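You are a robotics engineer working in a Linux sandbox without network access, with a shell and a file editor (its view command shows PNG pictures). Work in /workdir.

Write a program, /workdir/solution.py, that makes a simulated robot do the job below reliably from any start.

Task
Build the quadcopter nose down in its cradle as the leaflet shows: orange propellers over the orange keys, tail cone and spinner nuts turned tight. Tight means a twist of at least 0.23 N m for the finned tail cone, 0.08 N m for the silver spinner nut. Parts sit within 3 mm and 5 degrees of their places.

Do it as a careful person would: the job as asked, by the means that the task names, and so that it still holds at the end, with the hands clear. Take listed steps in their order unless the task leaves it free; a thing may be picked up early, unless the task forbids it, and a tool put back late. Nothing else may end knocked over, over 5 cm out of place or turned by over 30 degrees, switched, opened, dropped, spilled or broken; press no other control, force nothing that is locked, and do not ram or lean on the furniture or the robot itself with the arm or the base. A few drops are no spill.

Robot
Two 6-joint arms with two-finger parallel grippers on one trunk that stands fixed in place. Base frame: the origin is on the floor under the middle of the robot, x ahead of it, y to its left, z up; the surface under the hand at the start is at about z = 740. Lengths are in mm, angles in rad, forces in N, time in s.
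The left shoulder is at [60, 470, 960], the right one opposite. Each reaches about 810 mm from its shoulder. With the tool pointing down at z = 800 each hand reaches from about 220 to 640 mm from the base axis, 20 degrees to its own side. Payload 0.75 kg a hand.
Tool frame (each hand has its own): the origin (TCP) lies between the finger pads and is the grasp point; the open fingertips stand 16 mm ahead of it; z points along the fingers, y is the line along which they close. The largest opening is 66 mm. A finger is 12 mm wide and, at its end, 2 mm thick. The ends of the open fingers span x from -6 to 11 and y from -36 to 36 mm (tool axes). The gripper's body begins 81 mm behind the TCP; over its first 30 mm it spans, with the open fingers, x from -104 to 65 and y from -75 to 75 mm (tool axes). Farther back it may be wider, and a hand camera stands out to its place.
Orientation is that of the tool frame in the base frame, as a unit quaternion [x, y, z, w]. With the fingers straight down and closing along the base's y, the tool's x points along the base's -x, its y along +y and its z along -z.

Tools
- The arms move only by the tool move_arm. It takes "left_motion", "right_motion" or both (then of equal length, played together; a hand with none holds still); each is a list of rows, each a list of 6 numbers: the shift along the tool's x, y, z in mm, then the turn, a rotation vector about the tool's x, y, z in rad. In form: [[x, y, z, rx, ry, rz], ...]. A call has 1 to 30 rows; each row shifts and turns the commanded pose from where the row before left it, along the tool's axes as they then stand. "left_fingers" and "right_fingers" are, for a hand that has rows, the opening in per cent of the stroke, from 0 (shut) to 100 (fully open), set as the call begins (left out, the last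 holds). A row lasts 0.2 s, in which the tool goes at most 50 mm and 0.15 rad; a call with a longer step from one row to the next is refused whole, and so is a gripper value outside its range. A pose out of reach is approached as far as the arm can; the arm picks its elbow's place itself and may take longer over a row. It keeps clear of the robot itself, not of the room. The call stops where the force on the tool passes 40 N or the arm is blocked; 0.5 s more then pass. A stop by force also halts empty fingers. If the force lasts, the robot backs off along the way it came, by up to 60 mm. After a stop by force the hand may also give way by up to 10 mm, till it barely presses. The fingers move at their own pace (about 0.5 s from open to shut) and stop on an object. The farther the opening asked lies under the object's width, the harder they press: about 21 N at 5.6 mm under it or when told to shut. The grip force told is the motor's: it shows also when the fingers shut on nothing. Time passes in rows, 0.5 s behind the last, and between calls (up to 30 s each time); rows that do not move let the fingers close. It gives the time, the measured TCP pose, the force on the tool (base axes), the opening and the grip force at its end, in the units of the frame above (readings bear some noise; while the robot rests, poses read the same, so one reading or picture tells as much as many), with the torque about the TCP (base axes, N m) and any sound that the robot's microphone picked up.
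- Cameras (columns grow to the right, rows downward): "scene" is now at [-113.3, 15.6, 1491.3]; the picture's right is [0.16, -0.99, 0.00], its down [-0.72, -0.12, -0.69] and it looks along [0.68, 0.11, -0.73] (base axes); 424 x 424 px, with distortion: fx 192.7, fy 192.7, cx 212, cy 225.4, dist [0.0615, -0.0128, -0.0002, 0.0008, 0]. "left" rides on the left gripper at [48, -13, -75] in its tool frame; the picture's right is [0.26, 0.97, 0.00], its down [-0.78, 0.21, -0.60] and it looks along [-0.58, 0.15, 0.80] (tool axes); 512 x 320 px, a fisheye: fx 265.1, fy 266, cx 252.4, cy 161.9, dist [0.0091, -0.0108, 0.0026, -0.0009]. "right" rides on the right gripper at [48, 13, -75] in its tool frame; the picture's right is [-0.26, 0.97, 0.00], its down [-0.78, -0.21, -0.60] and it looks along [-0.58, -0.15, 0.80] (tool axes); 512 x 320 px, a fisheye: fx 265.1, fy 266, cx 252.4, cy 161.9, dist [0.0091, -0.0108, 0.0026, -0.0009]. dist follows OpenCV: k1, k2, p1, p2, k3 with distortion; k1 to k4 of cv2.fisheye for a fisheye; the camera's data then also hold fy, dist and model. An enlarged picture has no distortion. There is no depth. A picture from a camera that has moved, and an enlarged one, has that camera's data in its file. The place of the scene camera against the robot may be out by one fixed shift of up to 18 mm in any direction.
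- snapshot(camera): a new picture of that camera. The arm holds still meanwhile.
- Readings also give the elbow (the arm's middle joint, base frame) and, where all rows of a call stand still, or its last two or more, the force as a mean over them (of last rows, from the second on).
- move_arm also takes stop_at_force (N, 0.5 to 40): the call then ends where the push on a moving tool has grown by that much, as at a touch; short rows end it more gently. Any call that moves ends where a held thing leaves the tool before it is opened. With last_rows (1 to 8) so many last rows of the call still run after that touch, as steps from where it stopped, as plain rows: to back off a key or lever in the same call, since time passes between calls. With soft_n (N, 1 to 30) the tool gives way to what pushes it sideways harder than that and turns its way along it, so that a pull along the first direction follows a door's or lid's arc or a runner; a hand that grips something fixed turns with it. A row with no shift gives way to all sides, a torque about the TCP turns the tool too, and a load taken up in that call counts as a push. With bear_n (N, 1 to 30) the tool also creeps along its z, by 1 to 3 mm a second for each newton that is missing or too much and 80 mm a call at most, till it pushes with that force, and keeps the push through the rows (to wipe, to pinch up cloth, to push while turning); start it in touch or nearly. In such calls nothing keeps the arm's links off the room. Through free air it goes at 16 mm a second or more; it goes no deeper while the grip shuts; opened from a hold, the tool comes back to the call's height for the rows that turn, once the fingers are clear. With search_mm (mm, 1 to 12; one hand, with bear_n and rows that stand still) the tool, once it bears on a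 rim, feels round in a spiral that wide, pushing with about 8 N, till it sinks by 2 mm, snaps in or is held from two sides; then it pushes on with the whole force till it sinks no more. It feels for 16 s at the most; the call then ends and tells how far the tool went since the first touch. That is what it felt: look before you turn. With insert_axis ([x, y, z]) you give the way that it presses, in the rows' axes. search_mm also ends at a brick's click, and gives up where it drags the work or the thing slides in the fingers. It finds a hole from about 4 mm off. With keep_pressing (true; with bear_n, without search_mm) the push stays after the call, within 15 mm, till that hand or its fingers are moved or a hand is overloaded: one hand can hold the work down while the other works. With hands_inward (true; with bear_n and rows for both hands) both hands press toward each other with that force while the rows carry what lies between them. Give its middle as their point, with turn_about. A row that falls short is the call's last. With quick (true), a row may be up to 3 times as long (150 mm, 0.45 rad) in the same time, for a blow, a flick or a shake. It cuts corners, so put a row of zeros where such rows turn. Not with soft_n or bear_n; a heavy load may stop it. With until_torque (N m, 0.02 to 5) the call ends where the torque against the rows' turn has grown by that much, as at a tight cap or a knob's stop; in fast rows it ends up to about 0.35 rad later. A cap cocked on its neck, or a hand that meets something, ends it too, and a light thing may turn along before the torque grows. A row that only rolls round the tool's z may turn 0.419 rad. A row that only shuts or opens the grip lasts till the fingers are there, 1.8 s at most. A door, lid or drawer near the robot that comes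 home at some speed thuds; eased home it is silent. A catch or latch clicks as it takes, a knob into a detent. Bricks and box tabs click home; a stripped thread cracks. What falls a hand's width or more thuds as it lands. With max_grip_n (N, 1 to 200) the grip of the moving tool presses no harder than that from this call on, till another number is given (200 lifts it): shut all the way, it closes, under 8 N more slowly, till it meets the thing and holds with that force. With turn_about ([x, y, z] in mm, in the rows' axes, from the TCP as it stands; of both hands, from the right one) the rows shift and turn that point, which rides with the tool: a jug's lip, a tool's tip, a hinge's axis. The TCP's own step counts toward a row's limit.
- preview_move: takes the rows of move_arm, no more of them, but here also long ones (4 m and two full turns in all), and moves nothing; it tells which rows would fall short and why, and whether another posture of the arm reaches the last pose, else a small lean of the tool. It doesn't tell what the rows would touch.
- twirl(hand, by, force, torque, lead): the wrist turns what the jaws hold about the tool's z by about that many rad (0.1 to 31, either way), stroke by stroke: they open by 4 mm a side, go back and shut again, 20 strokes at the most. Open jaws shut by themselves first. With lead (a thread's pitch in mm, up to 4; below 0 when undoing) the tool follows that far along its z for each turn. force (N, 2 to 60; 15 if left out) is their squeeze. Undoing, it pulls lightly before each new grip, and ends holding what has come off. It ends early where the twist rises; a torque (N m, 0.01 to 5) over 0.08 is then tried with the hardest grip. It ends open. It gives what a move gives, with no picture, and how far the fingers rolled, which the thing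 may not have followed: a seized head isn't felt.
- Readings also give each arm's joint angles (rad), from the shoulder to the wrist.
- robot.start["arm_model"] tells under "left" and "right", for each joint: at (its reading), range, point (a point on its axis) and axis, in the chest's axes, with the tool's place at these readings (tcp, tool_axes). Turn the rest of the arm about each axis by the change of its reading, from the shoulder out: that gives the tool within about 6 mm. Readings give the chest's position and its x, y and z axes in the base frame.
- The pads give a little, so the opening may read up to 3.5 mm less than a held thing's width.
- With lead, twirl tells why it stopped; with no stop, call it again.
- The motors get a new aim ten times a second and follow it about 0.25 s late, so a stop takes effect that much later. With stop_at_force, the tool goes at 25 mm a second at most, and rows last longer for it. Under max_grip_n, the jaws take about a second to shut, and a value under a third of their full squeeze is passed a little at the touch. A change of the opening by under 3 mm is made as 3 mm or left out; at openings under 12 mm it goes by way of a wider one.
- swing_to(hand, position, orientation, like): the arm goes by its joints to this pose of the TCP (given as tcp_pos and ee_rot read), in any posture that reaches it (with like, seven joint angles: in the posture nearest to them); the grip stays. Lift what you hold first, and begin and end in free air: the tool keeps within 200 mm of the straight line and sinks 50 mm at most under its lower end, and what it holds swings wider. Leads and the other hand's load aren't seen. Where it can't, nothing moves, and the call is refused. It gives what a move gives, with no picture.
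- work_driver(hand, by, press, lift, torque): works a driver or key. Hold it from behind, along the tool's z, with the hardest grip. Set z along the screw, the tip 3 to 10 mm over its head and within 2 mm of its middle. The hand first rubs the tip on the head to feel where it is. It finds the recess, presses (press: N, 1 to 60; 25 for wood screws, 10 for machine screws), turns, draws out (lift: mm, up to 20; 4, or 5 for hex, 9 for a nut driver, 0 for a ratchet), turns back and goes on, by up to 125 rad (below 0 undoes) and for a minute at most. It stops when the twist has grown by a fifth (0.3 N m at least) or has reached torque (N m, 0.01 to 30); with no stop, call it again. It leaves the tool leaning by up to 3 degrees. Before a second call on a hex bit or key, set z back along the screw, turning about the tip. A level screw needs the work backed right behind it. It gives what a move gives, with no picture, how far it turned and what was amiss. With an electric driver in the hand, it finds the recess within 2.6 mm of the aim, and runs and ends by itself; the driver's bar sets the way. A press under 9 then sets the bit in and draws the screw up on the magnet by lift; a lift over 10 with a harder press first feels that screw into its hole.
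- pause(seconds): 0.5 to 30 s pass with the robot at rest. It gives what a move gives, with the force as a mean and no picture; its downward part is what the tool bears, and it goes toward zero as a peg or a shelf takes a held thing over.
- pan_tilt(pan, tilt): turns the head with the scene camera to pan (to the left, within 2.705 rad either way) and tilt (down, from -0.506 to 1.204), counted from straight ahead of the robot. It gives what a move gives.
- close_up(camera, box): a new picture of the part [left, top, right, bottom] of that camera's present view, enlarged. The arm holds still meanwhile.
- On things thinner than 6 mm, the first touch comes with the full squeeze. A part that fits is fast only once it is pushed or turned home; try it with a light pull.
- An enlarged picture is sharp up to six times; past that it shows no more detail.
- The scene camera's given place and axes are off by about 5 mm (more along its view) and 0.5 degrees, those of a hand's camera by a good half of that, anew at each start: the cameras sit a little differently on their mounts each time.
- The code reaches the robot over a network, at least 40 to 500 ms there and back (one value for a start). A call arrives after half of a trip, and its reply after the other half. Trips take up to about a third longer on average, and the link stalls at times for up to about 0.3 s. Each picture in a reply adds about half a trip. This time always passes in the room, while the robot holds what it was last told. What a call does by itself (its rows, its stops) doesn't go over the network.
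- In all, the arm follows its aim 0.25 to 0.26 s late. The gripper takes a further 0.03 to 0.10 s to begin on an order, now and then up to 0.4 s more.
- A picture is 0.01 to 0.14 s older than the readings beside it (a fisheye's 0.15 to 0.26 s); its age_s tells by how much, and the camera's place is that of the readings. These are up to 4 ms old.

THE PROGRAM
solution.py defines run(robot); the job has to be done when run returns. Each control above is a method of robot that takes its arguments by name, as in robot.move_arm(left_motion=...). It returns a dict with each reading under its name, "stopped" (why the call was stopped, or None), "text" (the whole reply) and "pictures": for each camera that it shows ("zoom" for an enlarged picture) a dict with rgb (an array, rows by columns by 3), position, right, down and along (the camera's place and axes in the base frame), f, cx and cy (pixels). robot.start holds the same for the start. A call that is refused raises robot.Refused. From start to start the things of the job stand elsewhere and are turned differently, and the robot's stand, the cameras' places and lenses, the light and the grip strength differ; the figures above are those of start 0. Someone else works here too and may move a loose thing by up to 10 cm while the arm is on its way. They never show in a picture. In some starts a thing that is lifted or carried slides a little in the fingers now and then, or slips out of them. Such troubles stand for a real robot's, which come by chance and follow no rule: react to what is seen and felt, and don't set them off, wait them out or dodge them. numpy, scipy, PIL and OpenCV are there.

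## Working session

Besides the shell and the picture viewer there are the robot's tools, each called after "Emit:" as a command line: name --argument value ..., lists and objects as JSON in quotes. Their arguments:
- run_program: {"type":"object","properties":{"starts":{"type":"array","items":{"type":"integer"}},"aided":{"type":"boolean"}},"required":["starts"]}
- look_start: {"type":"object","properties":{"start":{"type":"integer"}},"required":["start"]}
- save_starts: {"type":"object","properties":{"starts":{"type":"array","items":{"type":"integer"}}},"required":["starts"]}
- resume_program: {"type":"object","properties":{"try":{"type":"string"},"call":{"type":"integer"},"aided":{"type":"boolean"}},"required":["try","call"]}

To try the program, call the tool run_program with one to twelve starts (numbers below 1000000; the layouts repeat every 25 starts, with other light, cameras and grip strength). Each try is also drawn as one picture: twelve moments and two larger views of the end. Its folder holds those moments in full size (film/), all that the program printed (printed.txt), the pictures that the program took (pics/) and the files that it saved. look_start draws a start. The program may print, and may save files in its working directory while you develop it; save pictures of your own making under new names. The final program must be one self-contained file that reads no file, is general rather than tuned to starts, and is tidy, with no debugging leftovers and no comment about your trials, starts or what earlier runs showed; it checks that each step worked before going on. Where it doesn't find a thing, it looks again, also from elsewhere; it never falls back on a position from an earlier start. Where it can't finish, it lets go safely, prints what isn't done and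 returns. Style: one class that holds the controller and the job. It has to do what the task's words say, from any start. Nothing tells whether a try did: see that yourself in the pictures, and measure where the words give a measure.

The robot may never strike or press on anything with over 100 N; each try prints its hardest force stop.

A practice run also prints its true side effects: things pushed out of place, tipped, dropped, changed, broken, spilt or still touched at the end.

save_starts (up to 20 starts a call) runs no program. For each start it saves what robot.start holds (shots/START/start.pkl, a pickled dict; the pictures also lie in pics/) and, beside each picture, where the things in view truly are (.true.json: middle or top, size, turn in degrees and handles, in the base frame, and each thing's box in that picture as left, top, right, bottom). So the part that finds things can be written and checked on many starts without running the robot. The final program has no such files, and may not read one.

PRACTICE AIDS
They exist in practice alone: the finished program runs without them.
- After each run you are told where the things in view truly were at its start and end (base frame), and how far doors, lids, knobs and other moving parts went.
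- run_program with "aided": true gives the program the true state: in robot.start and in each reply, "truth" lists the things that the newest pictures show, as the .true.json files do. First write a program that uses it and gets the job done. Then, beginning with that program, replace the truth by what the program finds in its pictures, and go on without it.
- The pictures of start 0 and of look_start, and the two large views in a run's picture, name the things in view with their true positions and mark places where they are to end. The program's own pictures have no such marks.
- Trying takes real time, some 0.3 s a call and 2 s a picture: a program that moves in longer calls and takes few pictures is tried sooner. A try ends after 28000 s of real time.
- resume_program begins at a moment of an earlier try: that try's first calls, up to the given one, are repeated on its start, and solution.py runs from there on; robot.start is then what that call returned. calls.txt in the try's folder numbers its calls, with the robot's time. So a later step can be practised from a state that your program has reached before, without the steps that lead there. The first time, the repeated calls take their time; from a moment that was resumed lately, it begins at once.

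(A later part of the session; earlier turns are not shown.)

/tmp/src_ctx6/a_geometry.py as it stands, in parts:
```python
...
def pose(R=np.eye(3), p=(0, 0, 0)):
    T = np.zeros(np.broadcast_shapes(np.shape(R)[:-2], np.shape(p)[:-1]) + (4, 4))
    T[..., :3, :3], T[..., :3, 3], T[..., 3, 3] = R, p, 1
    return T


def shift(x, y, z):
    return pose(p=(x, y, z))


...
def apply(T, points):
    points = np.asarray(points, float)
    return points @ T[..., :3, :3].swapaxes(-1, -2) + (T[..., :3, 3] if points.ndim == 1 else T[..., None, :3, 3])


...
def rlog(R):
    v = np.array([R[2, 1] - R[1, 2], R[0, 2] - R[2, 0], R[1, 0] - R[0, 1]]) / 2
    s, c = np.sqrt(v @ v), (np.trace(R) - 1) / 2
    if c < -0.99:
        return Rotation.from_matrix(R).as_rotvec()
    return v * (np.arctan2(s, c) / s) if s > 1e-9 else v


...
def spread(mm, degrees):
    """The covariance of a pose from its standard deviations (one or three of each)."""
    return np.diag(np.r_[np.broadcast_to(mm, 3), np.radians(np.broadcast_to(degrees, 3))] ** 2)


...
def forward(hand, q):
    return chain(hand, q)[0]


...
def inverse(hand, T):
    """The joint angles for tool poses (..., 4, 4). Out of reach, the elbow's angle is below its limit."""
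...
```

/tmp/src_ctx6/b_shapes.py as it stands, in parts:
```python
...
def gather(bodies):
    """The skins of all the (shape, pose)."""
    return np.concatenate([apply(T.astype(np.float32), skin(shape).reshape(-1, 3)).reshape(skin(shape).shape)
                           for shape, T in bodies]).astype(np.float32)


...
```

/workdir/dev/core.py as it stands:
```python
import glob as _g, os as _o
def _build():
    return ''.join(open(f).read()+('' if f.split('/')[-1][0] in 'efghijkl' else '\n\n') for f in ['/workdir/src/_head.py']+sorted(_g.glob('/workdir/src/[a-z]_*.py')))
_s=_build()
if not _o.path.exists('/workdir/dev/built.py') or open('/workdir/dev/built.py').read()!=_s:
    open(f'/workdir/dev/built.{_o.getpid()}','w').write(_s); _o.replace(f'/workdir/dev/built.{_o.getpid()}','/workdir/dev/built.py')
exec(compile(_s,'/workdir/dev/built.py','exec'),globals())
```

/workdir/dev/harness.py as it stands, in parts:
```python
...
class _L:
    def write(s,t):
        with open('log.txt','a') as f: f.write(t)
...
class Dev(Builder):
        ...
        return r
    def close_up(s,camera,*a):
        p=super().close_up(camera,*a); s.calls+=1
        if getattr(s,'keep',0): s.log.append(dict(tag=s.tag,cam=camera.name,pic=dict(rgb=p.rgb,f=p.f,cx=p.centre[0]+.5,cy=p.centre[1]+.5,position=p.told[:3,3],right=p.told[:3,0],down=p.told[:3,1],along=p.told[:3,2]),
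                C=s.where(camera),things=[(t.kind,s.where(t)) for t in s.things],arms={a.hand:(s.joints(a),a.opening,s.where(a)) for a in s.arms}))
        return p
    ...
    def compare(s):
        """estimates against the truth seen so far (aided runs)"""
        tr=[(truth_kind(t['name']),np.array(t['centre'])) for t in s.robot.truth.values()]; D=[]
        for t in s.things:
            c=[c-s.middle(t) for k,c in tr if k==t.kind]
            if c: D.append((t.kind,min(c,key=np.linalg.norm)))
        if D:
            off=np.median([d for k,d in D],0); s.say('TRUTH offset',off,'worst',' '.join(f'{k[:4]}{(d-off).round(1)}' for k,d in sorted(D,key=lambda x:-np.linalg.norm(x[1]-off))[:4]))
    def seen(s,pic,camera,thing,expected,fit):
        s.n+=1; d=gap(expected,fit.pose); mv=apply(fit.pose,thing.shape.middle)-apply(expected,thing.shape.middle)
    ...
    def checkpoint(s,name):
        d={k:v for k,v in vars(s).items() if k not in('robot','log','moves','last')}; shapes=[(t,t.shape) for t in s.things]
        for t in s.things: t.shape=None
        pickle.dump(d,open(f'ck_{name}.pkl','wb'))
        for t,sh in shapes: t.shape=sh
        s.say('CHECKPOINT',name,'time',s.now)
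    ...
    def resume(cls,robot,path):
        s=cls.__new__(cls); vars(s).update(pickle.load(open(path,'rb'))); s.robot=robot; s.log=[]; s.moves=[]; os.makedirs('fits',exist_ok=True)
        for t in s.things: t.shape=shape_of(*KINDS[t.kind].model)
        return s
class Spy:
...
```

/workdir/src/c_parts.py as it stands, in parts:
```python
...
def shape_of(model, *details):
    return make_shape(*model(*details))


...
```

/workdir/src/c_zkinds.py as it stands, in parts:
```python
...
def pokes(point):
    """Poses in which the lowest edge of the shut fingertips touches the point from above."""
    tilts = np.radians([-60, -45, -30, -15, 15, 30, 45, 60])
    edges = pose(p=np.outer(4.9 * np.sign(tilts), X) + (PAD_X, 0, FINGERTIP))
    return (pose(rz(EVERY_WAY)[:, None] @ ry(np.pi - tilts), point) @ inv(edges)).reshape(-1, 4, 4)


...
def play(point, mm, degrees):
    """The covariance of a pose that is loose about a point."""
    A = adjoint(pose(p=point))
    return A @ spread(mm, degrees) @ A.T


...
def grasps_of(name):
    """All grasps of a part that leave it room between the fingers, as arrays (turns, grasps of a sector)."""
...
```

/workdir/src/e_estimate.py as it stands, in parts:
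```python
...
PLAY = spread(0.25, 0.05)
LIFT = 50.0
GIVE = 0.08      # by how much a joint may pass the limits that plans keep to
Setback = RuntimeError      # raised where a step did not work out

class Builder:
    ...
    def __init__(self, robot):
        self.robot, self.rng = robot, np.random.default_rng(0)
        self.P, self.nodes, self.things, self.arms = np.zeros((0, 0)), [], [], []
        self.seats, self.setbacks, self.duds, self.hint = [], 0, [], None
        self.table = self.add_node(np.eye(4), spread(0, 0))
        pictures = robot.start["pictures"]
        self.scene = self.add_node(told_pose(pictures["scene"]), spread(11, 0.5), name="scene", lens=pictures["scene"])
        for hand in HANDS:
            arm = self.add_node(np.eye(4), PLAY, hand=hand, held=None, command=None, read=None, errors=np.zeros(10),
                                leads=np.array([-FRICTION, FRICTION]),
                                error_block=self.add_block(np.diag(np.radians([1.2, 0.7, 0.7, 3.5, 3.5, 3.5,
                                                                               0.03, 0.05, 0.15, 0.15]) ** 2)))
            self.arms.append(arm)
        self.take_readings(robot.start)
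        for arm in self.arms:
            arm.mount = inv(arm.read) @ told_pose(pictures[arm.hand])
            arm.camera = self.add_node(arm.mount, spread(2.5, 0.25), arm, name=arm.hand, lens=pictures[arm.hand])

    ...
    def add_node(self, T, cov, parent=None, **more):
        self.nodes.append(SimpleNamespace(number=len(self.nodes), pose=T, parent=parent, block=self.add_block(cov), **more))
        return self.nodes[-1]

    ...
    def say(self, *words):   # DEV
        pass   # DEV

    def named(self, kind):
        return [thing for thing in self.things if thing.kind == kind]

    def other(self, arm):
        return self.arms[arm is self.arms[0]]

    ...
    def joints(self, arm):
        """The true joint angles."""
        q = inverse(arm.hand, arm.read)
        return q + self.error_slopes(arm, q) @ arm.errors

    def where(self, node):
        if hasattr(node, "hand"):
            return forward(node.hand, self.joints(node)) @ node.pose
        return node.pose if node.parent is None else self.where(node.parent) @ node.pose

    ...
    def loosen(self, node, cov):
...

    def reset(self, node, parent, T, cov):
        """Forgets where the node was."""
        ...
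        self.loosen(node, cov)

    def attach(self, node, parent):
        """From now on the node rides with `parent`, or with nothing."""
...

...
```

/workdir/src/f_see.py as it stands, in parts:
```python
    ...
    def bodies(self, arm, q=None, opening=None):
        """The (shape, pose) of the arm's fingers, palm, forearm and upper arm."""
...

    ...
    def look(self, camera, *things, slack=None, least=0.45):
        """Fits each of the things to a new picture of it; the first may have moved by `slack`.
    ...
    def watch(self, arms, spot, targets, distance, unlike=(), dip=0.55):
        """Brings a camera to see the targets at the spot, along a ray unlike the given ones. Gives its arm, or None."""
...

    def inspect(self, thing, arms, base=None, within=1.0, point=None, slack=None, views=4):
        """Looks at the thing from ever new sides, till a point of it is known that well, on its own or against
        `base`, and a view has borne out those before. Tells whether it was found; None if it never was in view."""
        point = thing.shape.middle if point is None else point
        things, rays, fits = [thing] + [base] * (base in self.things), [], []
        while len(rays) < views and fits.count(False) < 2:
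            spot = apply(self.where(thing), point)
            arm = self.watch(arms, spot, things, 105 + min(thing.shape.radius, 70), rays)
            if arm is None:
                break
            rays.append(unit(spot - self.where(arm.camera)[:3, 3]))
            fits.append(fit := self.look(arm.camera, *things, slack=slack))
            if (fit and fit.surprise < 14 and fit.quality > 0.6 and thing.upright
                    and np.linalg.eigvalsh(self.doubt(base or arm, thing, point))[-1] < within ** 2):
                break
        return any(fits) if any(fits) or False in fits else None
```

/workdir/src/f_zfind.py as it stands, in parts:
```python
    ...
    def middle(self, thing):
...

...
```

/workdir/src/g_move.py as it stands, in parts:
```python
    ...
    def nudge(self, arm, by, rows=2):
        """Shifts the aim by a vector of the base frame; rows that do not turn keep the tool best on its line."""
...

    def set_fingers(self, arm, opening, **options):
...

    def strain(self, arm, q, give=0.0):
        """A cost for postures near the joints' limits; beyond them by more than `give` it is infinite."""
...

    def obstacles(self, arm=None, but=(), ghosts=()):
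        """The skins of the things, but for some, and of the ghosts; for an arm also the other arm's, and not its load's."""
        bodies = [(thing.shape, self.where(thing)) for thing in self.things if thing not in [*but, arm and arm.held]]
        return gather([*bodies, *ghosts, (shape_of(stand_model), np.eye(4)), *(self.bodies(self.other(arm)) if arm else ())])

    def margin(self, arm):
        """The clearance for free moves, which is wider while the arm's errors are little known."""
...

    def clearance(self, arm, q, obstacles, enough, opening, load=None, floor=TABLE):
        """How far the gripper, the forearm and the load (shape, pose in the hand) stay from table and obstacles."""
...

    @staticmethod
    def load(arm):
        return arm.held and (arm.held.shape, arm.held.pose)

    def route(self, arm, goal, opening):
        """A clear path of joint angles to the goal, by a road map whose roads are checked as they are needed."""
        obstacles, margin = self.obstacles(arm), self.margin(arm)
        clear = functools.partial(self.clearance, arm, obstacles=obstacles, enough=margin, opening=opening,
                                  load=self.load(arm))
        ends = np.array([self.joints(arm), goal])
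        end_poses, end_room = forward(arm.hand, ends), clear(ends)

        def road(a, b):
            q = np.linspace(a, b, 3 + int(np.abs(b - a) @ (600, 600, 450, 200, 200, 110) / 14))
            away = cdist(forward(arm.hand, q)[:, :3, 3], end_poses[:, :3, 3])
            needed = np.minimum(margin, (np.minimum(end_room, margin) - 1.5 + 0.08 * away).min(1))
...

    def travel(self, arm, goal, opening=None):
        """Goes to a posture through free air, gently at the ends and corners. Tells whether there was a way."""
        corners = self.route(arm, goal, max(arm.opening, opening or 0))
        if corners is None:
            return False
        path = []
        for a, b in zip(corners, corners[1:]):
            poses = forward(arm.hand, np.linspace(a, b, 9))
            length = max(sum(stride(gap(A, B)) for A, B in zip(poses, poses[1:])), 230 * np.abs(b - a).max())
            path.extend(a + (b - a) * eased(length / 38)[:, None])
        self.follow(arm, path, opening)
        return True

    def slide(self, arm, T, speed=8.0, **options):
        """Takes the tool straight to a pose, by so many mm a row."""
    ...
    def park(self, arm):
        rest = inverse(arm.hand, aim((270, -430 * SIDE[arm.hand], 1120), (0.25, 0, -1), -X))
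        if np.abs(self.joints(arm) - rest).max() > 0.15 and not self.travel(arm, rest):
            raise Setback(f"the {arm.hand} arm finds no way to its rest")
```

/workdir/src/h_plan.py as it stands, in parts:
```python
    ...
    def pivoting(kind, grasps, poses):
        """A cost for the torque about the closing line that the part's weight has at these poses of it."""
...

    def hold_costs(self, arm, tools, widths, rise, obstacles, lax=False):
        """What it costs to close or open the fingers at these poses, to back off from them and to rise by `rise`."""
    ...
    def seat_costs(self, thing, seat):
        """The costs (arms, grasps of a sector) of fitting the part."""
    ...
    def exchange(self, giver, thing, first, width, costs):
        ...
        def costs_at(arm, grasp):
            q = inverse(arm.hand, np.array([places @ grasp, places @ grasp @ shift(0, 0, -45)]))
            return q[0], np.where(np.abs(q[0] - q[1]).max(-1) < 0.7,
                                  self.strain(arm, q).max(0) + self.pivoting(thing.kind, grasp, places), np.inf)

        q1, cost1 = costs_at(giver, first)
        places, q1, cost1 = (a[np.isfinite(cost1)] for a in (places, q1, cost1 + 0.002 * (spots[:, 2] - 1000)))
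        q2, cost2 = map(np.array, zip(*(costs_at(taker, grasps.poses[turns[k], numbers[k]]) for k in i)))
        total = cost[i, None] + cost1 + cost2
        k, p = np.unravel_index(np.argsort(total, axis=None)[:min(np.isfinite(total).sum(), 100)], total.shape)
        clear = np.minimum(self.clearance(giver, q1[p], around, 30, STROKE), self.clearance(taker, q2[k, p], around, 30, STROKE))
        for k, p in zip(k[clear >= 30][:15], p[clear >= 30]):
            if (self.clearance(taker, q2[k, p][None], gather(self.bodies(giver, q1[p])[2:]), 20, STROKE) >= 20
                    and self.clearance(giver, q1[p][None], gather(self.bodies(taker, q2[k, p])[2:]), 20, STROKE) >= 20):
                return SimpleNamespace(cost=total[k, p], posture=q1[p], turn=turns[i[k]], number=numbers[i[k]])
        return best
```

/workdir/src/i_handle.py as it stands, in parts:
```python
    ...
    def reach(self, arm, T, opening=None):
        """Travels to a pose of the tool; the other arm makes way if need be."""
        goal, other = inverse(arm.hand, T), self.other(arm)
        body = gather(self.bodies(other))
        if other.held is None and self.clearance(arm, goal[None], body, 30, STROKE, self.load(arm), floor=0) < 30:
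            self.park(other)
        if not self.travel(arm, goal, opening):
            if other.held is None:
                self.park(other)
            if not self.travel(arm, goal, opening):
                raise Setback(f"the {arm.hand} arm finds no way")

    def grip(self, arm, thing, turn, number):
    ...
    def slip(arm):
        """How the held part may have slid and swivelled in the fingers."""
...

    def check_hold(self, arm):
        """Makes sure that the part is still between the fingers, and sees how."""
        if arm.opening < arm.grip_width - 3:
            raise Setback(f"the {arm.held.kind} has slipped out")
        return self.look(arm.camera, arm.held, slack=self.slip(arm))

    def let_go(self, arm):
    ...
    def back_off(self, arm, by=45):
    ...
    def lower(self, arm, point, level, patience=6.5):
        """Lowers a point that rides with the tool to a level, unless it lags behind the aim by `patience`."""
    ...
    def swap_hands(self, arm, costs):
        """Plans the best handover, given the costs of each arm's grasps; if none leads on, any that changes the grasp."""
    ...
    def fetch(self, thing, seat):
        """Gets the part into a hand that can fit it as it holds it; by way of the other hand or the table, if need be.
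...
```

```bash
cd /workdir; cat > src/j_build.py <<'EOF'

    # ---- putting parts in place

    def base(self, seat):
        """The thing that bears the seat, or None while that is still to be fitted."""
        return seat.on.part if seat.on else self.cradle

    def seat_pose(self, seat, height=0.0):
        base = self.base(seat)
        return (self.where(base) if base else self.seat_pose(seat.on)) @ seat.pose @ shift(0, 0, height)

    def standing(self, thing, seat):
        """How far the part's leading point is beside and above its place in the seat, and by how much the part leans."""
        D, lead = inv(self.seat_pose(seat)) @ self.where(thing), KINDS[thing.kind].lead
        offset = apply(D, lead) - lead
        return SimpleNamespace(aside=offset[:2], off=np.hypot(*offset[:2]), height=offset[2], lean=np.arccos(min(D[2, 2], 1)))

    def tell(self, tag, thing, seat, arm=None):  # DEV
        D, s = inv(self.seat_pose(seat)) @ self.where(thing), self.standing(thing, seat)  # DEV
        self.say(tag, thing.kind, np.r_[s.aside, s.height], 'rot', 57.3 * rlog(D[:3, :3] @ rz(-np.round(np.arctan2(D[1, 0], D[0, 0]) / (np.pi / 2)) * np.pi / 2)), *([self.last[arm.hand + '_ft_force'], arm.opening] if arm else []))  # DEV

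    def tool_for(self, arm, seat, height):
        return self.seat_pose(seat, height) @ inv(arm.held.pose)

    def best_spin(self, arm, seat):
        """What it costs to fit the part as the hand holds it, and which way round; a thread needs room for a first turn."""
        part = KINDS[seat.kind]
        spins = pose(rz(np.arange(part.spins) * 2 * np.pi / part.spins))
        costs = self.hold_costs(arm, self.seat_pose(seat, part.drop) @ spins @ inv(arm.held.pose), round(arm.grip_width),
                                part.stroke - part.drop + part.hover, self.obstacles(but=[arm.held]), True)
        best = (costs + sum(np.minimum(np.roll(costs, k), 6) / (k + 2) for k in range(1, 4 * bool(part.pitch)))).argmin()
        return costs[best], spins[best]

    def glance(self, thing, base, slack=None):
        """Looks at both from where the cameras are. Tells whether any of them found the first."""
        return any([self.look(camera, thing, base, slack=slack) for camera in (*(arm.camera for arm in self.arms), self.scene)])

    def shaken(self, thing):
        """A part of the craft, and those that bear it, may have moved within their play."""
        while thing is not None:
            self.loosen(thing, KINDS[thing.kind].play)
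            thing = thing.parent

    def line_up(self, arm, seat):
        """Brings the held part above its seat, and the other hand's camera to watch."""
        thing, part, base = arm.held, KINDS[seat.kind], self.base(seat)
        self.reach(arm, self.tool_for(arm, seat, part.stroke + part.hover))
        seen = self.check_hold(arm)
        self.shaken(base)
        self.glance(base, thing)
        arm.way = [body for height in (part.stroke, part.drop) for back in (0, 45)
                   for body in self.bodies(arm, inverse(arm.hand, self.tool_for(arm, seat, height) @ shift(0, 0, -back)))]
        if not (self.inspect(thing, [self.other(arm)], base, 0.3, part.lead, self.slip(arm)) or seen):
            raise Setback(f"the {thing.kind} is not seen in the hand")
        if not thing.upright:
            raise Setback("the label of the pack is not seen on top")
        self.tell('lined', thing, seat, arm)  # DEV

    def land(self, arm, seat, aside):
        """Comes down to just above the seat's mouth, anew till the part stops in line with it, but for `aside`."""
        thing, part = arm.held, KINDS[seat.kind]
        for attempt in range(4):
            self.slide(arm, self.tool_for(arm, seat, part.stroke + 12), 5)
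            if attempt == 0:
                self.glance(thing, self.base(seat))
            self.slide(arm, self.seat_pose(seat) @ shift(*aside, part.stroke + 5) @ inv(thing.pose), 2.5)
            self.tell('   land', thing, seat, arm)  # DEV
            if np.linalg.norm(self.standing(thing, seat).aside - aside) < 0.6 + 0.1 * attempt:
                break

    def sink(self, arm, seat, height):
        """Lowers the held part towards a height above its seat, and looks where both are then, for they give way."""
        lead = KINDS[seat.kind].lead
        self.lower(arm, apply(arm.held.pose, lead), apply(self.seat_pose(seat, height), lead)[2])
        self.check_grip(arm)
        self.shaken(self.base(seat))
        seen = self.glance(arm.held, self.base(seat), self.slip(arm))
        self.tell('sunk', arm.held, seat, arm)  # DEV
        return seen

    def enter(self, arm, seat):
        """Pecks at the seat's mouth till the part is seen to be in it."""
        thing, part = arm.held, KINDS[seat.kind]
        way_in = min(part.stroke - part.drop, 5)
        for attempt in range(10):
            self.land(arm, seat, self.rng.normal(size=2) * min(0.2 * attempt, 0.7))
            seen = self.sink(arm, seat, part.stroke - min(way_in + 2.5, 6))
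            stand = self.standing(thing, seat)
            if seen and stand.height < part.stroke - way_in / 2 and stand.off < 2.5:
                return
            self.nudge(arm, 18 * Z, 4)
            self.shaken(self.base(seat))
            self.glance(thing, self.base(seat), self.slip(arm))
        raise Setback(f"the {thing.kind} does not go in")

    def push_in(self, arm, seat):
        """Takes a part that has entered as deep as the hand can go; where it jams, it is eased and lined up anew."""
        thing, part = arm.held, KINDS[seat.kind]
        heights = np.linspace(part.drop if part.pitch else 0, part.drop, 9)
        costs = self.hold_costs(arm, np.array([self.tool_for(arm, seat, height) for height in heights]),
                                round(arm.grip_width), 0, self.obstacles(but=[thing]), True)
        goal = heights[(np.minimum(costs, 20 - heights / 4) + heights / 8).argmin()]
        for _ in range(4):
            if self.standing(thing, seat).height > goal + 0.7:
                self.sink(arm, seat, goal - 1)
            height = self.standing(thing, seat).height
            if height < max(goal + 3, part.drop + 1):
                return
            self.slide(arm, self.tool_for(arm, seat, min(height + 2, part.stroke - 2)), 2.5, free=False)
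        raise Setback(f"the {thing.kind} jams")

    def take_seat(self, thing, seat):
        """From now on the part counts as one of the craft; it may have slid down as far as it goes."""
        part, stand = KINDS[seat.kind], self.standing(thing, seat)
        fall = np.clip(stand.height - part.drop * bool(part.pitch), 0, part.stroke)
        heading = gap(self.seat_pose(seat), self.where(thing))[5] * (part.spins > 4)
        self.reset(thing, self.base(seat), seat.pose @ pose(rz(heading), (0, 0, stand.height - fall)),
                   spread((0.3, 0.3, 0.7), (1, 1, 1 + 9 * (part.spins > 4))))
        seat.part, seat.slack, thing.fitted = thing, spread((0.5, 0.5, 2 + fall / 2), 2), True

    def fit(self, thing, seat):
        arm = self.fetch(thing, seat)
        self.line_up(arm, seat)
        self.enter(arm, seat)
        self.push_in(arm, seat)
        if KINDS[seat.kind].pitch:
            self.first_turn(arm, seat)
        self.let_go(arm)
        self.take_seat(thing, seat)
        self.back_off(arm)
        arm.way = []

    def gauge(self, seat, within=0.5):
        """Measures how the part stands in its seat. A part that is not in it is given up for lost."""
        thing, part, base = seat.part, KINDS[seat.kind], self.base(seat)
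        self.shaken(thing)
        self.loosen(thing, spread((0.2, 0.2, 1.5), 1))
        found = self.inspect(thing, self.arms, base, within, part.top, seat.slack, dip=0.8 if thing.kind == "pack" else 0.35)
        stand = self.standing(thing, seat)
        self.tell(f'gauge {found}', thing, seat)  # DEV
        if found is None:
            raise Setback(f"the {thing.kind} cannot be seen in its seat")
        if not found or stand.off > 3 or stand.height > part.stroke:
            seat.part, seat.done, thing.fitted = None, False, False
            self.attach(thing, None)
            self.forget(thing)
            raise Setback(f"the {thing.kind} is not in its seat")
        return stand

    def press(self, seat):
        """Pushes the part home with the shut fingertips."""
        thing, top = seat.part, np.array(KINDS[seat.kind].top)
        tools, above = self.seat_pose(seat) @ pokes(top), self.standing(thing, seat).height
        obstacles = self.obstacles(but=[thing], ghosts=[(thing.shape, self.seat_pose(seat, -2))])
        costs = np.array([self.hold_costs(arm, tools, -SPARE, above + 20, obstacles, True) for arm in self.arms])
        if np.isinf(costs.min()):
            raise Setback(f"no hand can push the {thing.kind} home")
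        side, i = np.unravel_index((costs + self.rng.uniform(0, 0.5, costs.shape)).argmin(), costs.shape)
        arm, spot = self.arms[side], apply(self.seat_pose(seat), top)
        self.set_fingers(arm, 0)
        self.reach(arm, shift(0, 0, above + 20) @ tools[i])
        self.slide(arm, shift(0, 0, above + 5) @ tools[i], 4)
        self.lower(arm, apply(inv(tools[i]), spot), spot[2] - 3, 9)
        self.slide(arm, shift(0, 0, above + 20) @ tools[i])
        self.take_seat(thing, seat)

    def secure(self, seat):
        """Sees to it that the part is home."""
        for pushes in range(4):
            stand = self.gauge(seat)
            if stand.height < 1.2 + 0.3 * pushes and stand.lean < 0.07:
                return
            self.press(seat)
        raise Setback(f"the {seat.kind} does not go home")
EOF
python - <<'EOF'
import re
def sub(f,a,b,n=1):
    s=open(f).read(); assert s.count(a)>=1,(f,a); open(f,'w').write(s.replace(a,b) if n==0 else s.replace(a,b,n))
sub('src/e_estimate.py','hand=hand, held=None, command=None,','hand=hand, held=None, way=[], command=None,')
sub('src/g_move.py','''        return gather([*bodies, *ghosts, (shape_of(stand_model), np.eye(4)), *(self.bodies(self.other(arm)) if arm else ())])''',
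'''        bodies += self.bodies(self.other(arm)) + self.other(arm).way if arm else []
        return gather([*bodies, *ghosts, (shape_of(stand_model), np.eye(4))])''')
sub('src/g_move.py','''for an arm also the other arm's, and not its load's."""''','''for an arm also the other arm's and its way's, and not its load's."""''')
sub('src/f_see.py','point=None, slack=None, views=4):','point=None, slack=None, dip=0.55):')
sub('src/f_see.py','while len(rays) < views and','while len(rays) < 4 and')
sub('src/f_see.py','105 + min(thing.shape.radius, 70), rays)','105 + min(thing.shape.radius, 70), rays, dip)')
sub('src/i_handle.py','''    def check_hold(self, arm):
        """Makes sure that the part is still between the fingers, and sees how."""
        if arm.opening < arm.grip_width - 3:
            raise Setback(f"the {arm.held.kind} has slipped out")
''','''    @staticmethod
    def check_grip(arm):
        if arm.opening < arm.grip_width - 3:
            raise Setback(f"the {arm.held.kind} has slipped out")

    def check_hold(self, arm):
        """Makes sure that the part is still between the fingers, and sees how."""
        self.check_grip(arm)
''')
sub('dev/harness.py','''        for t in s.things: t.shape=shape_of(*KINDS[t.kind].model)
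        return s''','''        for t in s.things:
            t.shape=shape_of(*KINDS[t.kind].model); vars(t).setdefault('upright',t.kind!='pack'); vars(t).setdefault('sure',True)
        for a in s.arms: vars(a).setdefault('way',[])
        if not hasattr(s,'table'): s.table=s.add_node(np.eye(4),spread(0,0))
        for k,v in dict(seats=[],hint=None,duds=[],cradle=s.named('cradle')[0] if s.named('cradle') else None).items(): vars(s).setdefault(k,v)
        return s''')
EOF
cat runs/034_start0/calls.txt | tail -3; python - <<'EOF'
import sys; sys.path.insert(0,'/workdir/dev')
from harness import *
b=Dev.resume(None,'/workdir/runs/034_start0/ck_controller.pkl')
for t in b.things: print(t.kind,b.middle(t),t.fitted,t.parent and getattr(t.parent,'kind',None))
EOF
```

```text
217 274.5 s close_up
218 274.8 s close_up
219 275.0 s close_up
fuselage [449.58 153.45 838.5 ] False None
pack [449.6  153.32 885.16] False fuselage
controller [448.8  153.28 929.57] False None
wing [317.42 300.06 769.22] False None
orange propeller [364.5  -58.5  760.98] False None
wing [604.8  472.8  771.27] False None
white propeller [ 365.5  -165.5   760.98] False None
wing [525.06 274.52 769.22] False None
orange propeller [414.5  -58.5  760.98] False None
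wing [553.61 175.95 769.22] False None
white propeller [ 415.5  -165.5   760.98] False None
cone [ 687.5  -129.5   775.28] False None
nut [ 610.5 -331.5  749.4] False None
nut [330.5 128.5 749.4] False None
nut [ 411.5 -310.5  749.4] False None
nut [ 424.5 -250.5  755.4] False None
cradle [449.76 153.54 794.67] False None
leaflet [855. 170. 874.] False None
tray [ 395.5 -133.   743. ] False None
```

```bash
cd /workdir; cat > solution.py <<'EOF'
import sys; sys.path.insert(0,'/workdir/dev')
from harness import *
@guarded
def run(robot,box):
    b=Dev.resume(robot,'/workdir/runs/034_start0/ck_controller.pkl'); box.append(b); L,R=b.arms; b.verbose=1
    def truth(arm,*ks):
        b.calls+=1; return [(t['centre'],t['yaw'],t['tilt'],t['foot_top_z']) for t in robot.close_up(camera=arm.hand,box=[100,0,420,320])['truth'] if any(k in t['name'] for k in ks)]
    f=b.named('fuselage')[0]; f.fitted=True; b.attach(f,b.cradle); c=b.named('controller')[0]; c.fitted=True; b.attach(c,f); b.named('pack')[0].fitted=True
    s0=SimpleNamespace(number=0,kind='fuselage',on=None,pose=shift(0,0,184.3),part=f,done=True)
    seat=SimpleNamespace(number=1,kind='cone',on=s0,pose=shift(0,0,0),part=None,done=False); b.seats=[s0,seat]
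    p=b.named('cone')[0]
    arm=b.fetch(p,seat); print(arm.hand,arm.contact,inv(p.pose)[:3,2],inv(p.pose)[:3,3])
    b.line_up(arm,seat); b.checkpoint('cone_up')
    b.enter(arm,seat); b.say(truth(arm,'cone','fuse'))
    b.sink(arm,seat,-3); b.say(truth(arm,'cone','fuse'))
    b.checkpoint('cone_in')
EOF
```

```text
(no output)
```

Emit:
resume_program --try "034_start0" --call 219 --aided true

```text
start 0: the program ran to its end; ended at 300 s after 14 calls; force stops 0; side effects: tq tail is still touched; picture: runs/039_start0/film.png
truly, at the start (base frame, mm): keyed fuselage middle [483.0, -61.0, 832.0], turned -90.0 degrees; green slim pack middle [548.0, 71.0, 770.0], turned 57.0 degrees; round controller middle [372.0, 56.0, 753.0], turned -172.0 degrees; motor wing middle [306.0, 296.0, 775.0], turned -82.0 degrees; orange propeller middle [353.0, -62.0, 761.0], turned -70.0 degrees; motor wing middle [594.0, 470.0, 777.0], turned 45.0 degrees; white propeller middle [354.0, -169.0, 761.0], turned -70.0 degrees; motor wing middle [513.0, 271.0, 775.0], turned -178.0 degrees; orange propeller middle [403.0, -62.0, 761.0], turned -70.0 degrees; motor wing middle [542.0, 173.0, 775.0], turned 101.0 degrees; white propeller middle [404.0, -169.0, 761.0], turned -70.0 degrees; finned tail cone middle [676.0, -133.0, 775.0], turned -110.0 degrees; silver spinner nut middle [599.0, -335.0, 749.0], turned -121.0 degrees; silver spinner nut middle [319.0, 125.0, 749.0], turned -112.0 degrees; silver spinner nut middle [400.0, -314.0, 749.0], turned 31.0 degrees; silver spinner nut middle [413.0, -254.0, 755.0], turned -63.0 degrees
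truly, at the end (base frame, mm): keyed fuselage middle [440.0, 150.0, 838.0], turned 90.0 degrees; round controller middle [439.0, 150.0, 929.0], turned -91.0 degrees; motor wing middle [306.0, 296.0, 775.0], turned -82.0 degrees; orange propeller middle [353.0, -62.0, 761.0], turned -70.0 degrees; motor wing middle [594.0, 470.0, 777.0], turned 45.0 degrees; white propeller middle [354.0, -169.0, 761.0], turned -70.0 degrees; motor wing middle [513.0, 271.0, 775.0], turned -178.0 degrees; orange propeller middle [403.0, -62.0, 761.0], turned -70.0 degrees; motor wing middle [542.0, 173.0, 775.0], turned 101.0 degrees; white propeller middle [404.0, -169.0, 761.0], turned -70.0 degrees; finned tail cone middle [345.0, -3.0, 1024.0], turned -59.0 degrees; silver spinner nut middle [599.0, -335.0, 749.0], turned -121.0 degrees; silver spinner nut middle [319.0, 125.0, 749.0], turned -112.0 degrees; silver spinner nut middle [413.0, -254.0, 755.0], turned -63.0 degrees; craft parts holder middle [384.0, -137.0, 752.0], turned -90.0 degrees
   ~~~~~~~~~^^^^^^^^^^^^^^^^^^^^^^^^^^^^^^^^^^^^^^
  File "/workdir/dev/built.py", line 1892, in grip
    self.reach(arm, planned @ shift(0, 0, -45), min(width + SPARE, STROKE))
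    ~~~~~~~~~~^^^^^^^^^^^^^^^^^^^^^^^^^^^^^^^^^^^^^^^^^^^^^^^^^^^^^^^^^^^^^
  File "/workdir/dev/built.py", line 1884, in reach
    raise Setback(f"the {arm.hand} arm finds no way")
RuntimeError: the left arm finds no way
```

```bash
cd /workdir; cat runs/039_start0/log.txt | cut -c1-200; python - <<'EOF'
import sys; sys.path.insert(0,'/workdir/dev')
from harness import *
b=Dev.resume(None,'/workdir/runs/039_start0/ck_fail.pkl'); L,R=b.arms
print(b.joints(L),b.joints(R),b.where(L),b.where(R), inv(R.held.pose))
EOF
```

```text
[280s cpu2 c221]   fit 107 right cone q0.82 n400 d2.7/0.2 r0.4
[280s cpu3 c221] pick_for cone [inf 1.2] [0.01 0.29] [ inf 6.64]
[284s cpu4 c223]   fit 108 right cone q0.85 n400 d1.4/2.3 r0.1
[286s cpu4 c225]   fit 109 right cone q0.80 n400 d0.3/1.1 r0.1
[289s cpu4 c227] grip cone width 55.5 53.0 [-1.01  0.05 -0.4  -0.15  0.03 -0.04]
[291s cpu4 c229]   fit 110 right cone q0.81 n390 d0.4/0.2 r0.7
[291s cpu4 c229] fetch right inf False
[291s cpu5 c229]   swap 3.4643981999389286 relay inf
[295s cpu5 c231]   fit 111 right cone q0.77 n393 d0.0/-0.1 r0.1
[300s cpu5 c233]   fit 112 left cone q0.81 n400 d1.2/-1.3 r0.2
Traceback (most recent call last):
  File "/workdir/dev/harness.py", line 93, in run
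    try: f(robot,box)
         ~^^^^^^^^^^^
  File "solution.py", line 12, in run
    arm=b.fetch(p,seat); print(arm.hand,arm.contact,inv(p.pose)[:3,2],inv(p.pose)[:3,3])
  File "/workdir/dev/built.py", line 2064, in fetch
    self.hand_over(arm, swap)
    ~~~~~~~~~~~~~~^^^^^^^^^^^
  File "/workdir/dev/built.py", line 1994, in hand_over
    self.grip(taker, thing, plan.turn, plan.number)
    ~~~~~~~~~^^^^^^^^^^^^^^^^^^^^^^^^^^^^^^^^^^^^^^
  File "/workdir/dev/built.py", line 1892, in grip
    self.reach(arm, planned @ shift(0, 0, -45), min(width + SPARE, STROKE))
    ~~~~~~~~~~^^^^^^^^^^^^^^^^^^^^^^^^^^^^^^^^^^^^^^^^^^^^^^^^^^^^^^^^^^^^^
  File "/workdir/dev/built.py", line 1884, in reach
    raise Setback(f"the {arm.hand} arm finds no way")
RuntimeError: the left arm finds no way

[300s cpu7 c233] CHECKPOINT fail time 299.6
[ 1.25  0.09  1.55 -0.57  0.97 -0.02] [ 0.88  0.28  1.53  0.51  0.76 -0.71] [[   0.03    0.81    0.59  300.43]
 [   0.91    0.21   -0.35   34.3 ]
 [  -0.41    0.55   -0.73 1086.97]
 [   0.      0.      0.      1.  ]] [[  -0.21   -0.97    0.1   353.64]
 [  -0.72    0.23    0.65   -5.64]
 [  -0.66    0.07   -0.75 1013.47]
 [   0.      0.      0.      1.  ]] [[ 0.51 -0.7  -0.5   3.27]
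 [-0.49 -0.71  0.5  -2.65]
 [-0.71 -0.01 -0.71 23.52]
 [ 0.    0.    0.    1.  ]]
```

```bash
cd /workdir; python - <<'EOF'
s=open('dev/harness.py').read()
s=s.replace("    def close_up(s,camera,*a):","""    def route(s,arm,goal,opening):
        r=super().route(arm,goal,opening)
        if r is None:
            s.last_goal=(arm.hand,goal,opening); ob=s.obstacles(arm)
            s.say('  NO ROUTE',arm.hand,goal,'strain',s.strain(arm,goal,GIVE),'room',s.clearance(arm,np.array([s.joints(arm),goal]),ob,25,opening,s.load(arm)))
        return r
    def close_up(s,camera,*a):""",1)
open('dev/harness.py','w').write(s)
EOF
cat > /tmp/t.py <<'EOF'
import sys; sys.path.insert(0,'/workdir/dev')
from harness import *
b=Dev.resume(None,'/workdir/runs/039_start0/ck_fail.pkl'); L,R=b.arms
p=R.held; final=b.seat_costs(p,b.seats[1]); g=grasps_of('cone')
for k in range(6):
    plan=b.swap_hands(R,final); print(plan)
    T=forward('right',plan.posture)@p.pose@g.poses[plan.turn,plan.number]; print(g.widths[plan.number], g.poses[plan.turn,plan.number][:3,2])
    sv=R.read.copy(); R.read=forward('right',plan.posture-R.errors[:6])
    q=inverse('left',T@shift(0,0,-45)); print(b.clearance(L,inverse('left',np.array([T@shift(0,0,-x) for x in (0,20,45,70,95,155)])),b.obstacles(L),25,66), b.route(L,q,66) is not None)
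    R.read=sv
EOF
OPENBLAS_NUM_THREADS=1 python /tmp/t.py
```

```text
namespace(cost=np.float64(3.5514176104907342), posture=array([ 0.78,  0.24,  1.45,  0.33,  0.97, -0.43]), turn=np.int64(3), number=np.int64(171))
55.5 [0.43 0.75 0.5 ]
[  5.32   5.5   17.87  22.41   0.98 -11.13] True
namespace(cost=np.float64(3.583339315741337), posture=array([ 0.86, -0.23,  2.05,  0.24,  0.75, -0.06]), turn=np.int64(3), number=np.int64(170))
55.5 [0.46 0.8  0.38]
[ 5.68  6.2  14.78 25.   25.   25.  ] True
namespace(cost=np.float64(3.6016998017421944), posture=array([ 1.09,  0.18,  1.46, -0.09,  1.28,  0.46]), turn=np.int64(3), number=np.int64(171))
55.5 [0.43 0.75 0.5 ]
[ 4.71  4.94 18.08 16.7   9.21 -2.18] True
namespace(cost=np.float64(3.681924792766668), posture=array([ 0.75, -0.27,  2.06,  0.46,  0.65, -0.21]), turn=np.int64(3), number=np.int64(170))
55.5 [0.46 0.8  0.38]
[ 5.76  6.45 14.78 25.   25.   25.  ] True
namespace(cost=np.float64(3.4892262072039006), posture=array([0.88, 0.11, 1.64, 0.  , 0.63, 0.07]), turn=np.int64(3), number=np.int64(171))
55.5 [0.43 0.75 0.5 ]
[  5.82   6.    17.64  25.    25.   -10.81] True
namespace(cost=np.float64(3.544914426819692), posture=array([ 0.85, -0.13,  1.83,  0.  ,  0.89,  0.1 ]), turn=np.int64(3), number=np.int64(171))
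55.5 [0.43 0.75 0.5 ]
[ 5.46  5.67 18.21 22.33 13.27 -4.75] True
```

```bash
cd /workdir; cat > dev/ed.py <<'EOF'
def sub(f,a,b,n=1):
    f=f if '/' in f or f.endswith('.py') else [g for g in __import__('glob').glob('/workdir/src/*.py') if g.split('/')[-1].startswith(f)][0]
    s=open(f).read(); assert s.count(a)>=1,(f,a); assert n==0 or s.count(a)==1,('many',f,a); open(f,'w').write(s.replace(a,b))
EOF
python - <<'EOF'
import sys; sys.path.insert(0,'dev')
from ed import sub
sub('h_plan','''            return q[0], np.where(np.abs(q[0] - q[1]).max(-1) < 0.7,
                                  self.strain(arm, q).max(0) + self.pivoting(thing.kind, grasp, places), np.inf)
''','''            return q.swapaxes(0, 1), np.where(np.abs(q[0] - q[1]).max(-1) < 0.7,
                                              self.strain(arm, q).max(0) + self.pivoting(thing.kind, grasp, places), np.inf)
''')
sub('h_plan','places @ grasp @ shift(0, 0, -45)]))','places @ grasp @ shift(0, 0, -70)]))')
sub('h_plan','''        clear = np.minimum(self.clearance(giver, q1[p], around, 30, STROKE), self.clearance(taker, q2[k, p], around, 30, STROKE))
        for k, p in zip(k[clear >= 30][:15], p[clear >= 30]):
            if (self.clearance(taker, q2[k, p][None], gather(self.bodies(giver, q1[p])[2:]), 20, STROKE) >= 20
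                    and self.clearance(giver, q1[p][None], gather(self.bodies(taker, q2[k, p])[2:]), 20, STROKE) >= 20):
                return SimpleNamespace(cost=total[k, p], posture=q1[p], turn=turns[i[k]], number=numbers[i[k]])
''','''        clear = np.min([self.clearance(arm, q[:, backed], around, 30, STROKE) for backed in (0, 1)
                        for arm, q in ((giver, q1[p]), (taker, q2[k, p]))], axis=0)
        for k, p in zip(k[clear >= 30][:15], p[clear >= 30]):
            if (self.clearance(taker, q2[k, p], gather(self.bodies(giver, q1[p, 0])[2:]), 20, STROKE).min() >= 20
                    and self.clearance(giver, q1[p], gather(self.bodies(taker, q2[k, p, 0])[2:]), 20, STROKE).min() >= 20):
                return SimpleNamespace(cost=total[k, p], posture=q1[p, 0], turn=turns[i[k]], number=numbers[i[k]])
''')
sub('h_plan','np.abs(q[0] - q[1]).max(-1) < 0.7,','np.abs(q[0] - q[1]).max(-1) < 0.9,')
sub('h_plan','[:min(np.isfinite(total).sum(), 100)]','[:min(np.isfinite(total).sum(), 200)]')
sub('g_move','''    def route(self, arm, goal, opening):''','''    def route(self, arm, goal, opening, care):''')
sub('g_move','obstacles, margin = self.obstacles(arm), self.margin(arm)\n','obstacles, margin = self.obstacles(arm), care * self.margin(arm)\n')
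sub('g_move','def travel(self, arm, goal, opening=None):','def travel(self, arm, goal, opening=None, care=1.0):')
sub('g_move','max(arm.opening, opening or 0))','max(arm.opening, opening or 0), care)')
sub('g_move','and not self.travel(arm, rest):','and not any(self.travel(arm, rest, care=care) for care in CARES):')
sub('i_handle','''        if not self.travel(arm, goal, opening):
            if other.held is None:
                self.park(other)
            if not self.travel(arm, goal, opening):
                raise Setback(f"the {arm.hand} arm finds no way")
''','''        for care in CARES:
            if self.travel(arm, goal, opening, care):
                return
            if other.held is None:
                self.park(other)
        raise Setback(f"the {arm.hand} arm finds no way")
''')
sub('e_est','LIFT = 50.0\n','LIFT = 50.0\nCARES = (1, 1, 0.6, 0.3)      # the shares of the usual clearance with which a way is sought\n')
sub('dev/harness.py','def route(s,arm,goal,opening):\n        r=super().route(arm,goal,opening)','def route(s,arm,goal,opening,care):\n        r=super().route(arm,goal,opening,care)')
EOF
OPENBLAS_NUM_THREADS=1 python <(sed 's/b.route(L,q,66)/b.route(L,q,66,1)/' /tmp/t.py)
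```

```text
namespace(cost=np.float64(3.608413008609699), posture=array([ 0.78,  0.24,  1.45,  0.33,  0.97, -0.43]), turn=np.int64(3), number=np.int64(170))
55.5 [0.46 0.8  0.38]
[ 5.24  5.75 14.4  25.   25.   13.02] True
namespace(cost=np.float64(3.583339315741337), posture=array([ 0.86, -0.23,  2.05,  0.24,  0.75, -0.06]), turn=np.int64(3), number=np.int64(170))
55.5 [0.46 0.8  0.38]
[ 5.68  6.2  14.78 25.   25.   25.  ] True
namespace(cost=np.float64(3.6695121577222567), posture=array([ 1.09,  0.18,  1.46, -0.09,  1.28,  0.46]), turn=np.int64(3), number=np.int64(170))
55.5 [0.46 0.8  0.38]
[ 4.64  5.31 14.93 25.   25.   21.61] True
namespace(cost=np.float64(3.681924792766668), posture=array([ 0.75, -0.27,  2.06,  0.46,  0.65, -0.21]), turn=np.int64(3), number=np.int64(170))
55.5 [0.46 0.8  0.38]
[ 5.76  6.45 14.78 25.   25.   25.  ] True
namespace(cost=np.float64(3.4892262072039006), posture=array([0.88, 0.11, 1.64, 0.  , 0.63, 0.07]), turn=np.int64(3), number=np.int64(171))
55.5 [0.43 0.75 0.5 ]
[  5.82   6.    17.64  25.    25.   -10.81] True
namespace(cost=np.float64(3.5829351841601764), posture=array([ 0.85, -0.13,  1.83,  0.  ,  0.89,  0.1 ]), turn=np.int64(3), number=np.int64(170))
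55.5 [0.46 0.8  0.38]
[ 5.4   5.96 14.71 25.   25.   22.52] True
```

Emit:
resume_program --try "034_start0" --call 219 --aided true

```text
start 0: the program ran to its end; ended at 299 s after 14 calls; force stops 0; side effects: tq tail is still touched; picture: runs/040_start0/film.png
truly, at the start (base frame, mm): keyed fuselage middle [483.0, -61.0, 832.0], turned -90.0 degrees; green slim pack middle [548.0, 71.0, 770.0], turned 57.0 degrees; round controller middle [372.0, 56.0, 753.0], turned -172.0 degrees; motor wing middle [306.0, 296.0, 775.0], turned -82.0 degrees; orange propeller middle [353.0, -62.0, 761.0], turned -70.0 degrees; motor wing middle [594.0, 470.0, 777.0], turned 45.0 degrees; white propeller middle [354.0, -169.0, 761.0], turned -70.0 degrees; motor wing middle [513.0, 271.0, 775.0], turned -178.0 degrees; orange propeller middle [403.0, -62.0, 761.0], turned -70.0 degrees; motor wing middle [542.0, 173.0, 775.0], turned 101.0 degrees; white propeller middle [404.0, -169.0, 761.0], turned -70.0 degrees; finned tail cone middle [676.0, -133.0, 775.0], turned -110.0 degrees; silver spinner nut middle [599.0, -335.0, 749.0], turned -121.0 degrees; silver spinner nut middle [319.0, 125.0, 749.0], turned -112.0 degrees; silver spinner nut middle [400.0, -314.0, 749.0], turned 31.0 degrees; silver spinner nut middle [413.0, -254.0, 755.0], turned -63.0 degrees
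truly, at the end (base frame, mm): keyed fuselage middle [440.0, 150.0, 838.0], turned 90.0 degrees; round controller middle [439.0, 150.0, 929.0], turned -91.0 degrees; motor wing middle [306.0, 296.0, 775.0], turned -82.0 degrees; orange propeller middle [353.0, -62.0, 761.0], turned -70.0 degrees; motor wing middle [594.0, 470.0, 777.0], turned 45.0 degrees; white propeller middle [354.0, -169.0, 761.0], turned -70.0 degrees; motor wing middle [513.0, 271.0, 775.0], turned -178.0 degrees; orange propeller middle [403.0, -62.0, 761.0], turned -70.0 degrees; motor wing middle [542.0, 173.0, 775.0], turned 101.0 degrees; white propeller middle [404.0, -169.0, 761.0], turned -70.0 degrees; finned tail cone middle [303.0, -91.0, 1065.0], turned -75.0 degrees; silver spinner nut middle [599.0, -335.0, 749.0], turned -121.0 degrees; silver spinner nut middle [319.0, 125.0, 749.0], turned -112.0 degrees; silver spinner nut middle [400.0, -314.0, 749.0], turned 31.0 degrees; silver spinner nut middle [413.0, -254.0, 755.0], turned -63.0 degrees; craft parts holder middle [384.0, -137.0, 752.0], turned -90.0 degrees
   ~~~~~~~~~^^^^^^^^^^^^^^^^^^^^^^^^^^^^^^^^^^^^^^
  File "/workdir/dev/built.py", line 1895, in grip
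    self.reach(arm, planned @ shift(0, 0, -45), min(width + SPARE, STROKE))
    ~~~~~~~~~~^^^^^^^^^^^^^^^^^^^^^^^^^^^^^^^^^^^^^^^^^^^^^^^^^^^^^^^^^^^^^
  File "/workdir/dev/built.py", line 1887, in reach
    raise Setback(f"the {arm.hand} arm finds no way")
RuntimeError: the left arm finds no way
```

```bash
cd /workdir; grep -v "^ *File\|^    \|fit " runs/040_start0/log.txt | cut -c1-200; cat > /tmp/t.py <<'EOF'
import sys; sys.path.insert(0,'/workdir/dev')
from harness import *
b=Dev.resume(None,'/workdir/runs/040_start0/ck_fail.pkl'); L,R=b.arms
h,q,o=b.last_goal; print(b.joints(L),q)
qs=np.linspace(b.joints(L),q,12)
print(b.clearance(L,qs,b.obstacles(L),25,66))
T=forward('left',q)
for x in (0,20,50,110): qq=inverse('left',T@shift(0,0,-x)); print(qq,b.strain(L,qq),b.clearance(L,qq[None],b.obstacles(L),25,66))
print(b.margin(L))
EOF
OPENBLAS_NUM_THREADS=1 python /tmp/t.py
```

```text
[280s cpu3 c221] pick_for cone [inf 1.2] [0.01 0.29] [ inf 6.63]
[288s cpu4 c227] grip cone width 55.5 53.0 [-1.2  -0.89 -0.98  0.01 -0.05  0.18]
[290s cpu4 c229] fetch right inf False
[290s cpu5 c229]   swap 3.476111871176951 relay inf
[298s cpu6 c233]   NO ROUTE left [ 1.55  0.81  1.27 -1.91  1.53 -0.7 ] strain 0.3425508380370679 room [25.   16.39]
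[298s cpu7 c233]   NO ROUTE left [ 1.55  0.81  1.27 -1.91  1.53 -0.7 ] strain 0.3425508380370679 room [25.   16.39]
[298s cpu7 c233]   NO ROUTE left [ 1.55  0.81  1.27 -1.91  1.53 -0.7 ] strain 0.3425508380370679 room [25.   16.39]
[298s cpu8 c233]   NO ROUTE left [ 1.55  0.81  1.27 -1.91  1.53 -0.7 ] strain 0.3425508380370679 room [25.   16.39]
Traceback (most recent call last):
RuntimeError: the left arm finds no way

[298s cpu8 c233] CHECKPOINT fail time 298.3
[ 1.03  0.35  0.97  0.26  1.33 -0.3 ] [ 1.55  0.81  1.27 -1.91  1.53 -0.7 ]
[ 25.    -5.37  -9.51 -11.27 -17.64 -11.79  -8.2   -8.63  -8.26  -6.86  -2.89  16.39]
[ 1.55  0.81  1.27 -1.91  1.53 -0.7 ] 0.3425508380370679 [16.39]
[ 1.59  0.81  1.3  -1.89  1.57 -0.69] 0.3389515505807154 [25.]
[ 1.64  0.81  1.32 -1.86  1.62 -0.67] 0.3334461475709884 [25.]
[ 1.76  0.84  1.34 -1.8   1.73 -0.66] 0.3605479021884667 [20.33]
14.988047039107306
```

```bash
cd /workdir; python - <<'EOF'
import sys; sys.path.insert(0,'dev')
from ed import sub
sub('g_move','''        stops = np.vstack([inverse(arm.hand, np.array(raised)),
                           between + self.rng.normal(size=(50, 6)) * 0.3 - (0, 0.35, 0.15, 0, 0, 0)])
''','''        drawn_in = [q - (outward, back, -back / 2, 0, 0, 0) for q in (*ends, *inverse(arm.hand, end_poses @ shift(0, 0, -50)))
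                    for outward, back in itertools.product((0.25, 0.6), (0, 0.35, 0.7))]
        stops = np.vstack([inverse(arm.hand, np.array(raised)), drawn_in,
                           between + self.rng.normal(size=(50, 6)) * 0.3 - (0.1, 0.35, 0.1, 0, 0, 0)])
''')
sub('g_move','for _ in range(120):','for _ in range(round(150 / care)):')
EOF
cat >> /tmp/t.py <<'EOF'
for care in (1,1,1,1,.6):
    t=time.time(); r=b.route(L,q,o,care); print(r,time.time()-t)
EOF
OPENBLAS_NUM_THREADS=1 python /tmp/t.py | tail -30
```

```text
[ 1.03  0.35  0.97  0.26  1.33 -0.3 ] [ 1.55  0.81  1.27 -1.91  1.53 -0.7 ]
[ 25.    -5.37  -9.51 -11.27 -17.64 -11.79  -8.2   -8.63  -8.26  -6.86  -2.89  16.39]
[ 1.55  0.81  1.27 -1.91  1.53 -0.7 ] 0.3425508380370679 [16.39]
[ 1.59  0.81  1.3  -1.89  1.57 -0.69] 0.3389515505807154 [25.]
[ 1.64  0.81  1.32 -1.86  1.62 -0.67] 0.3334461475709884 [25.]
[ 1.76  0.84  1.34 -1.8   1.73 -0.66] 0.3605479021884667 [20.33]
14.988047039107306
[[ 1.03  0.35  0.97  0.26  1.33 -0.3 ]
 [ 1.45  0.25  1.02 -0.12  1.77 -0.38]
 [ 1.64  0.81  1.32 -1.86  1.62 -0.67]
 [ 1.55  0.81  1.27 -1.91  1.53 -0.7 ]] 0.9335732460021973
[298s cpu3 c233]   NO ROUTE left [ 1.55  0.81  1.27 -1.91  1.53 -0.7 ] strain 0.3425508380370679 room [25.   16.39]
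None 1.0321364402770996
[298s cpu4 c233]   NO ROUTE left [ 1.55  0.81  1.27 -1.91  1.53 -0.7 ] strain 0.3425508380370679 room [25.   16.39]
None 1.0105128288269043
[298s cpu5 c233]   NO ROUTE left [ 1.55  0.81  1.27 -1.91  1.53 -0.7 ] strain 0.3425508380370679 room [25.   16.39]
None 0.9892830848693848
[[ 1.03  0.35  0.97  0.26  1.33 -0.3 ]
 [ 1.36  0.36  1.08  0.15  1.61 -0.35]
 [ 1.64  0.74  1.31 -1.87  1.6  -0.75]
 [ 1.55  0.81  1.27 -1.91  1.53 -0.7 ]] 0.37326550483703613
```

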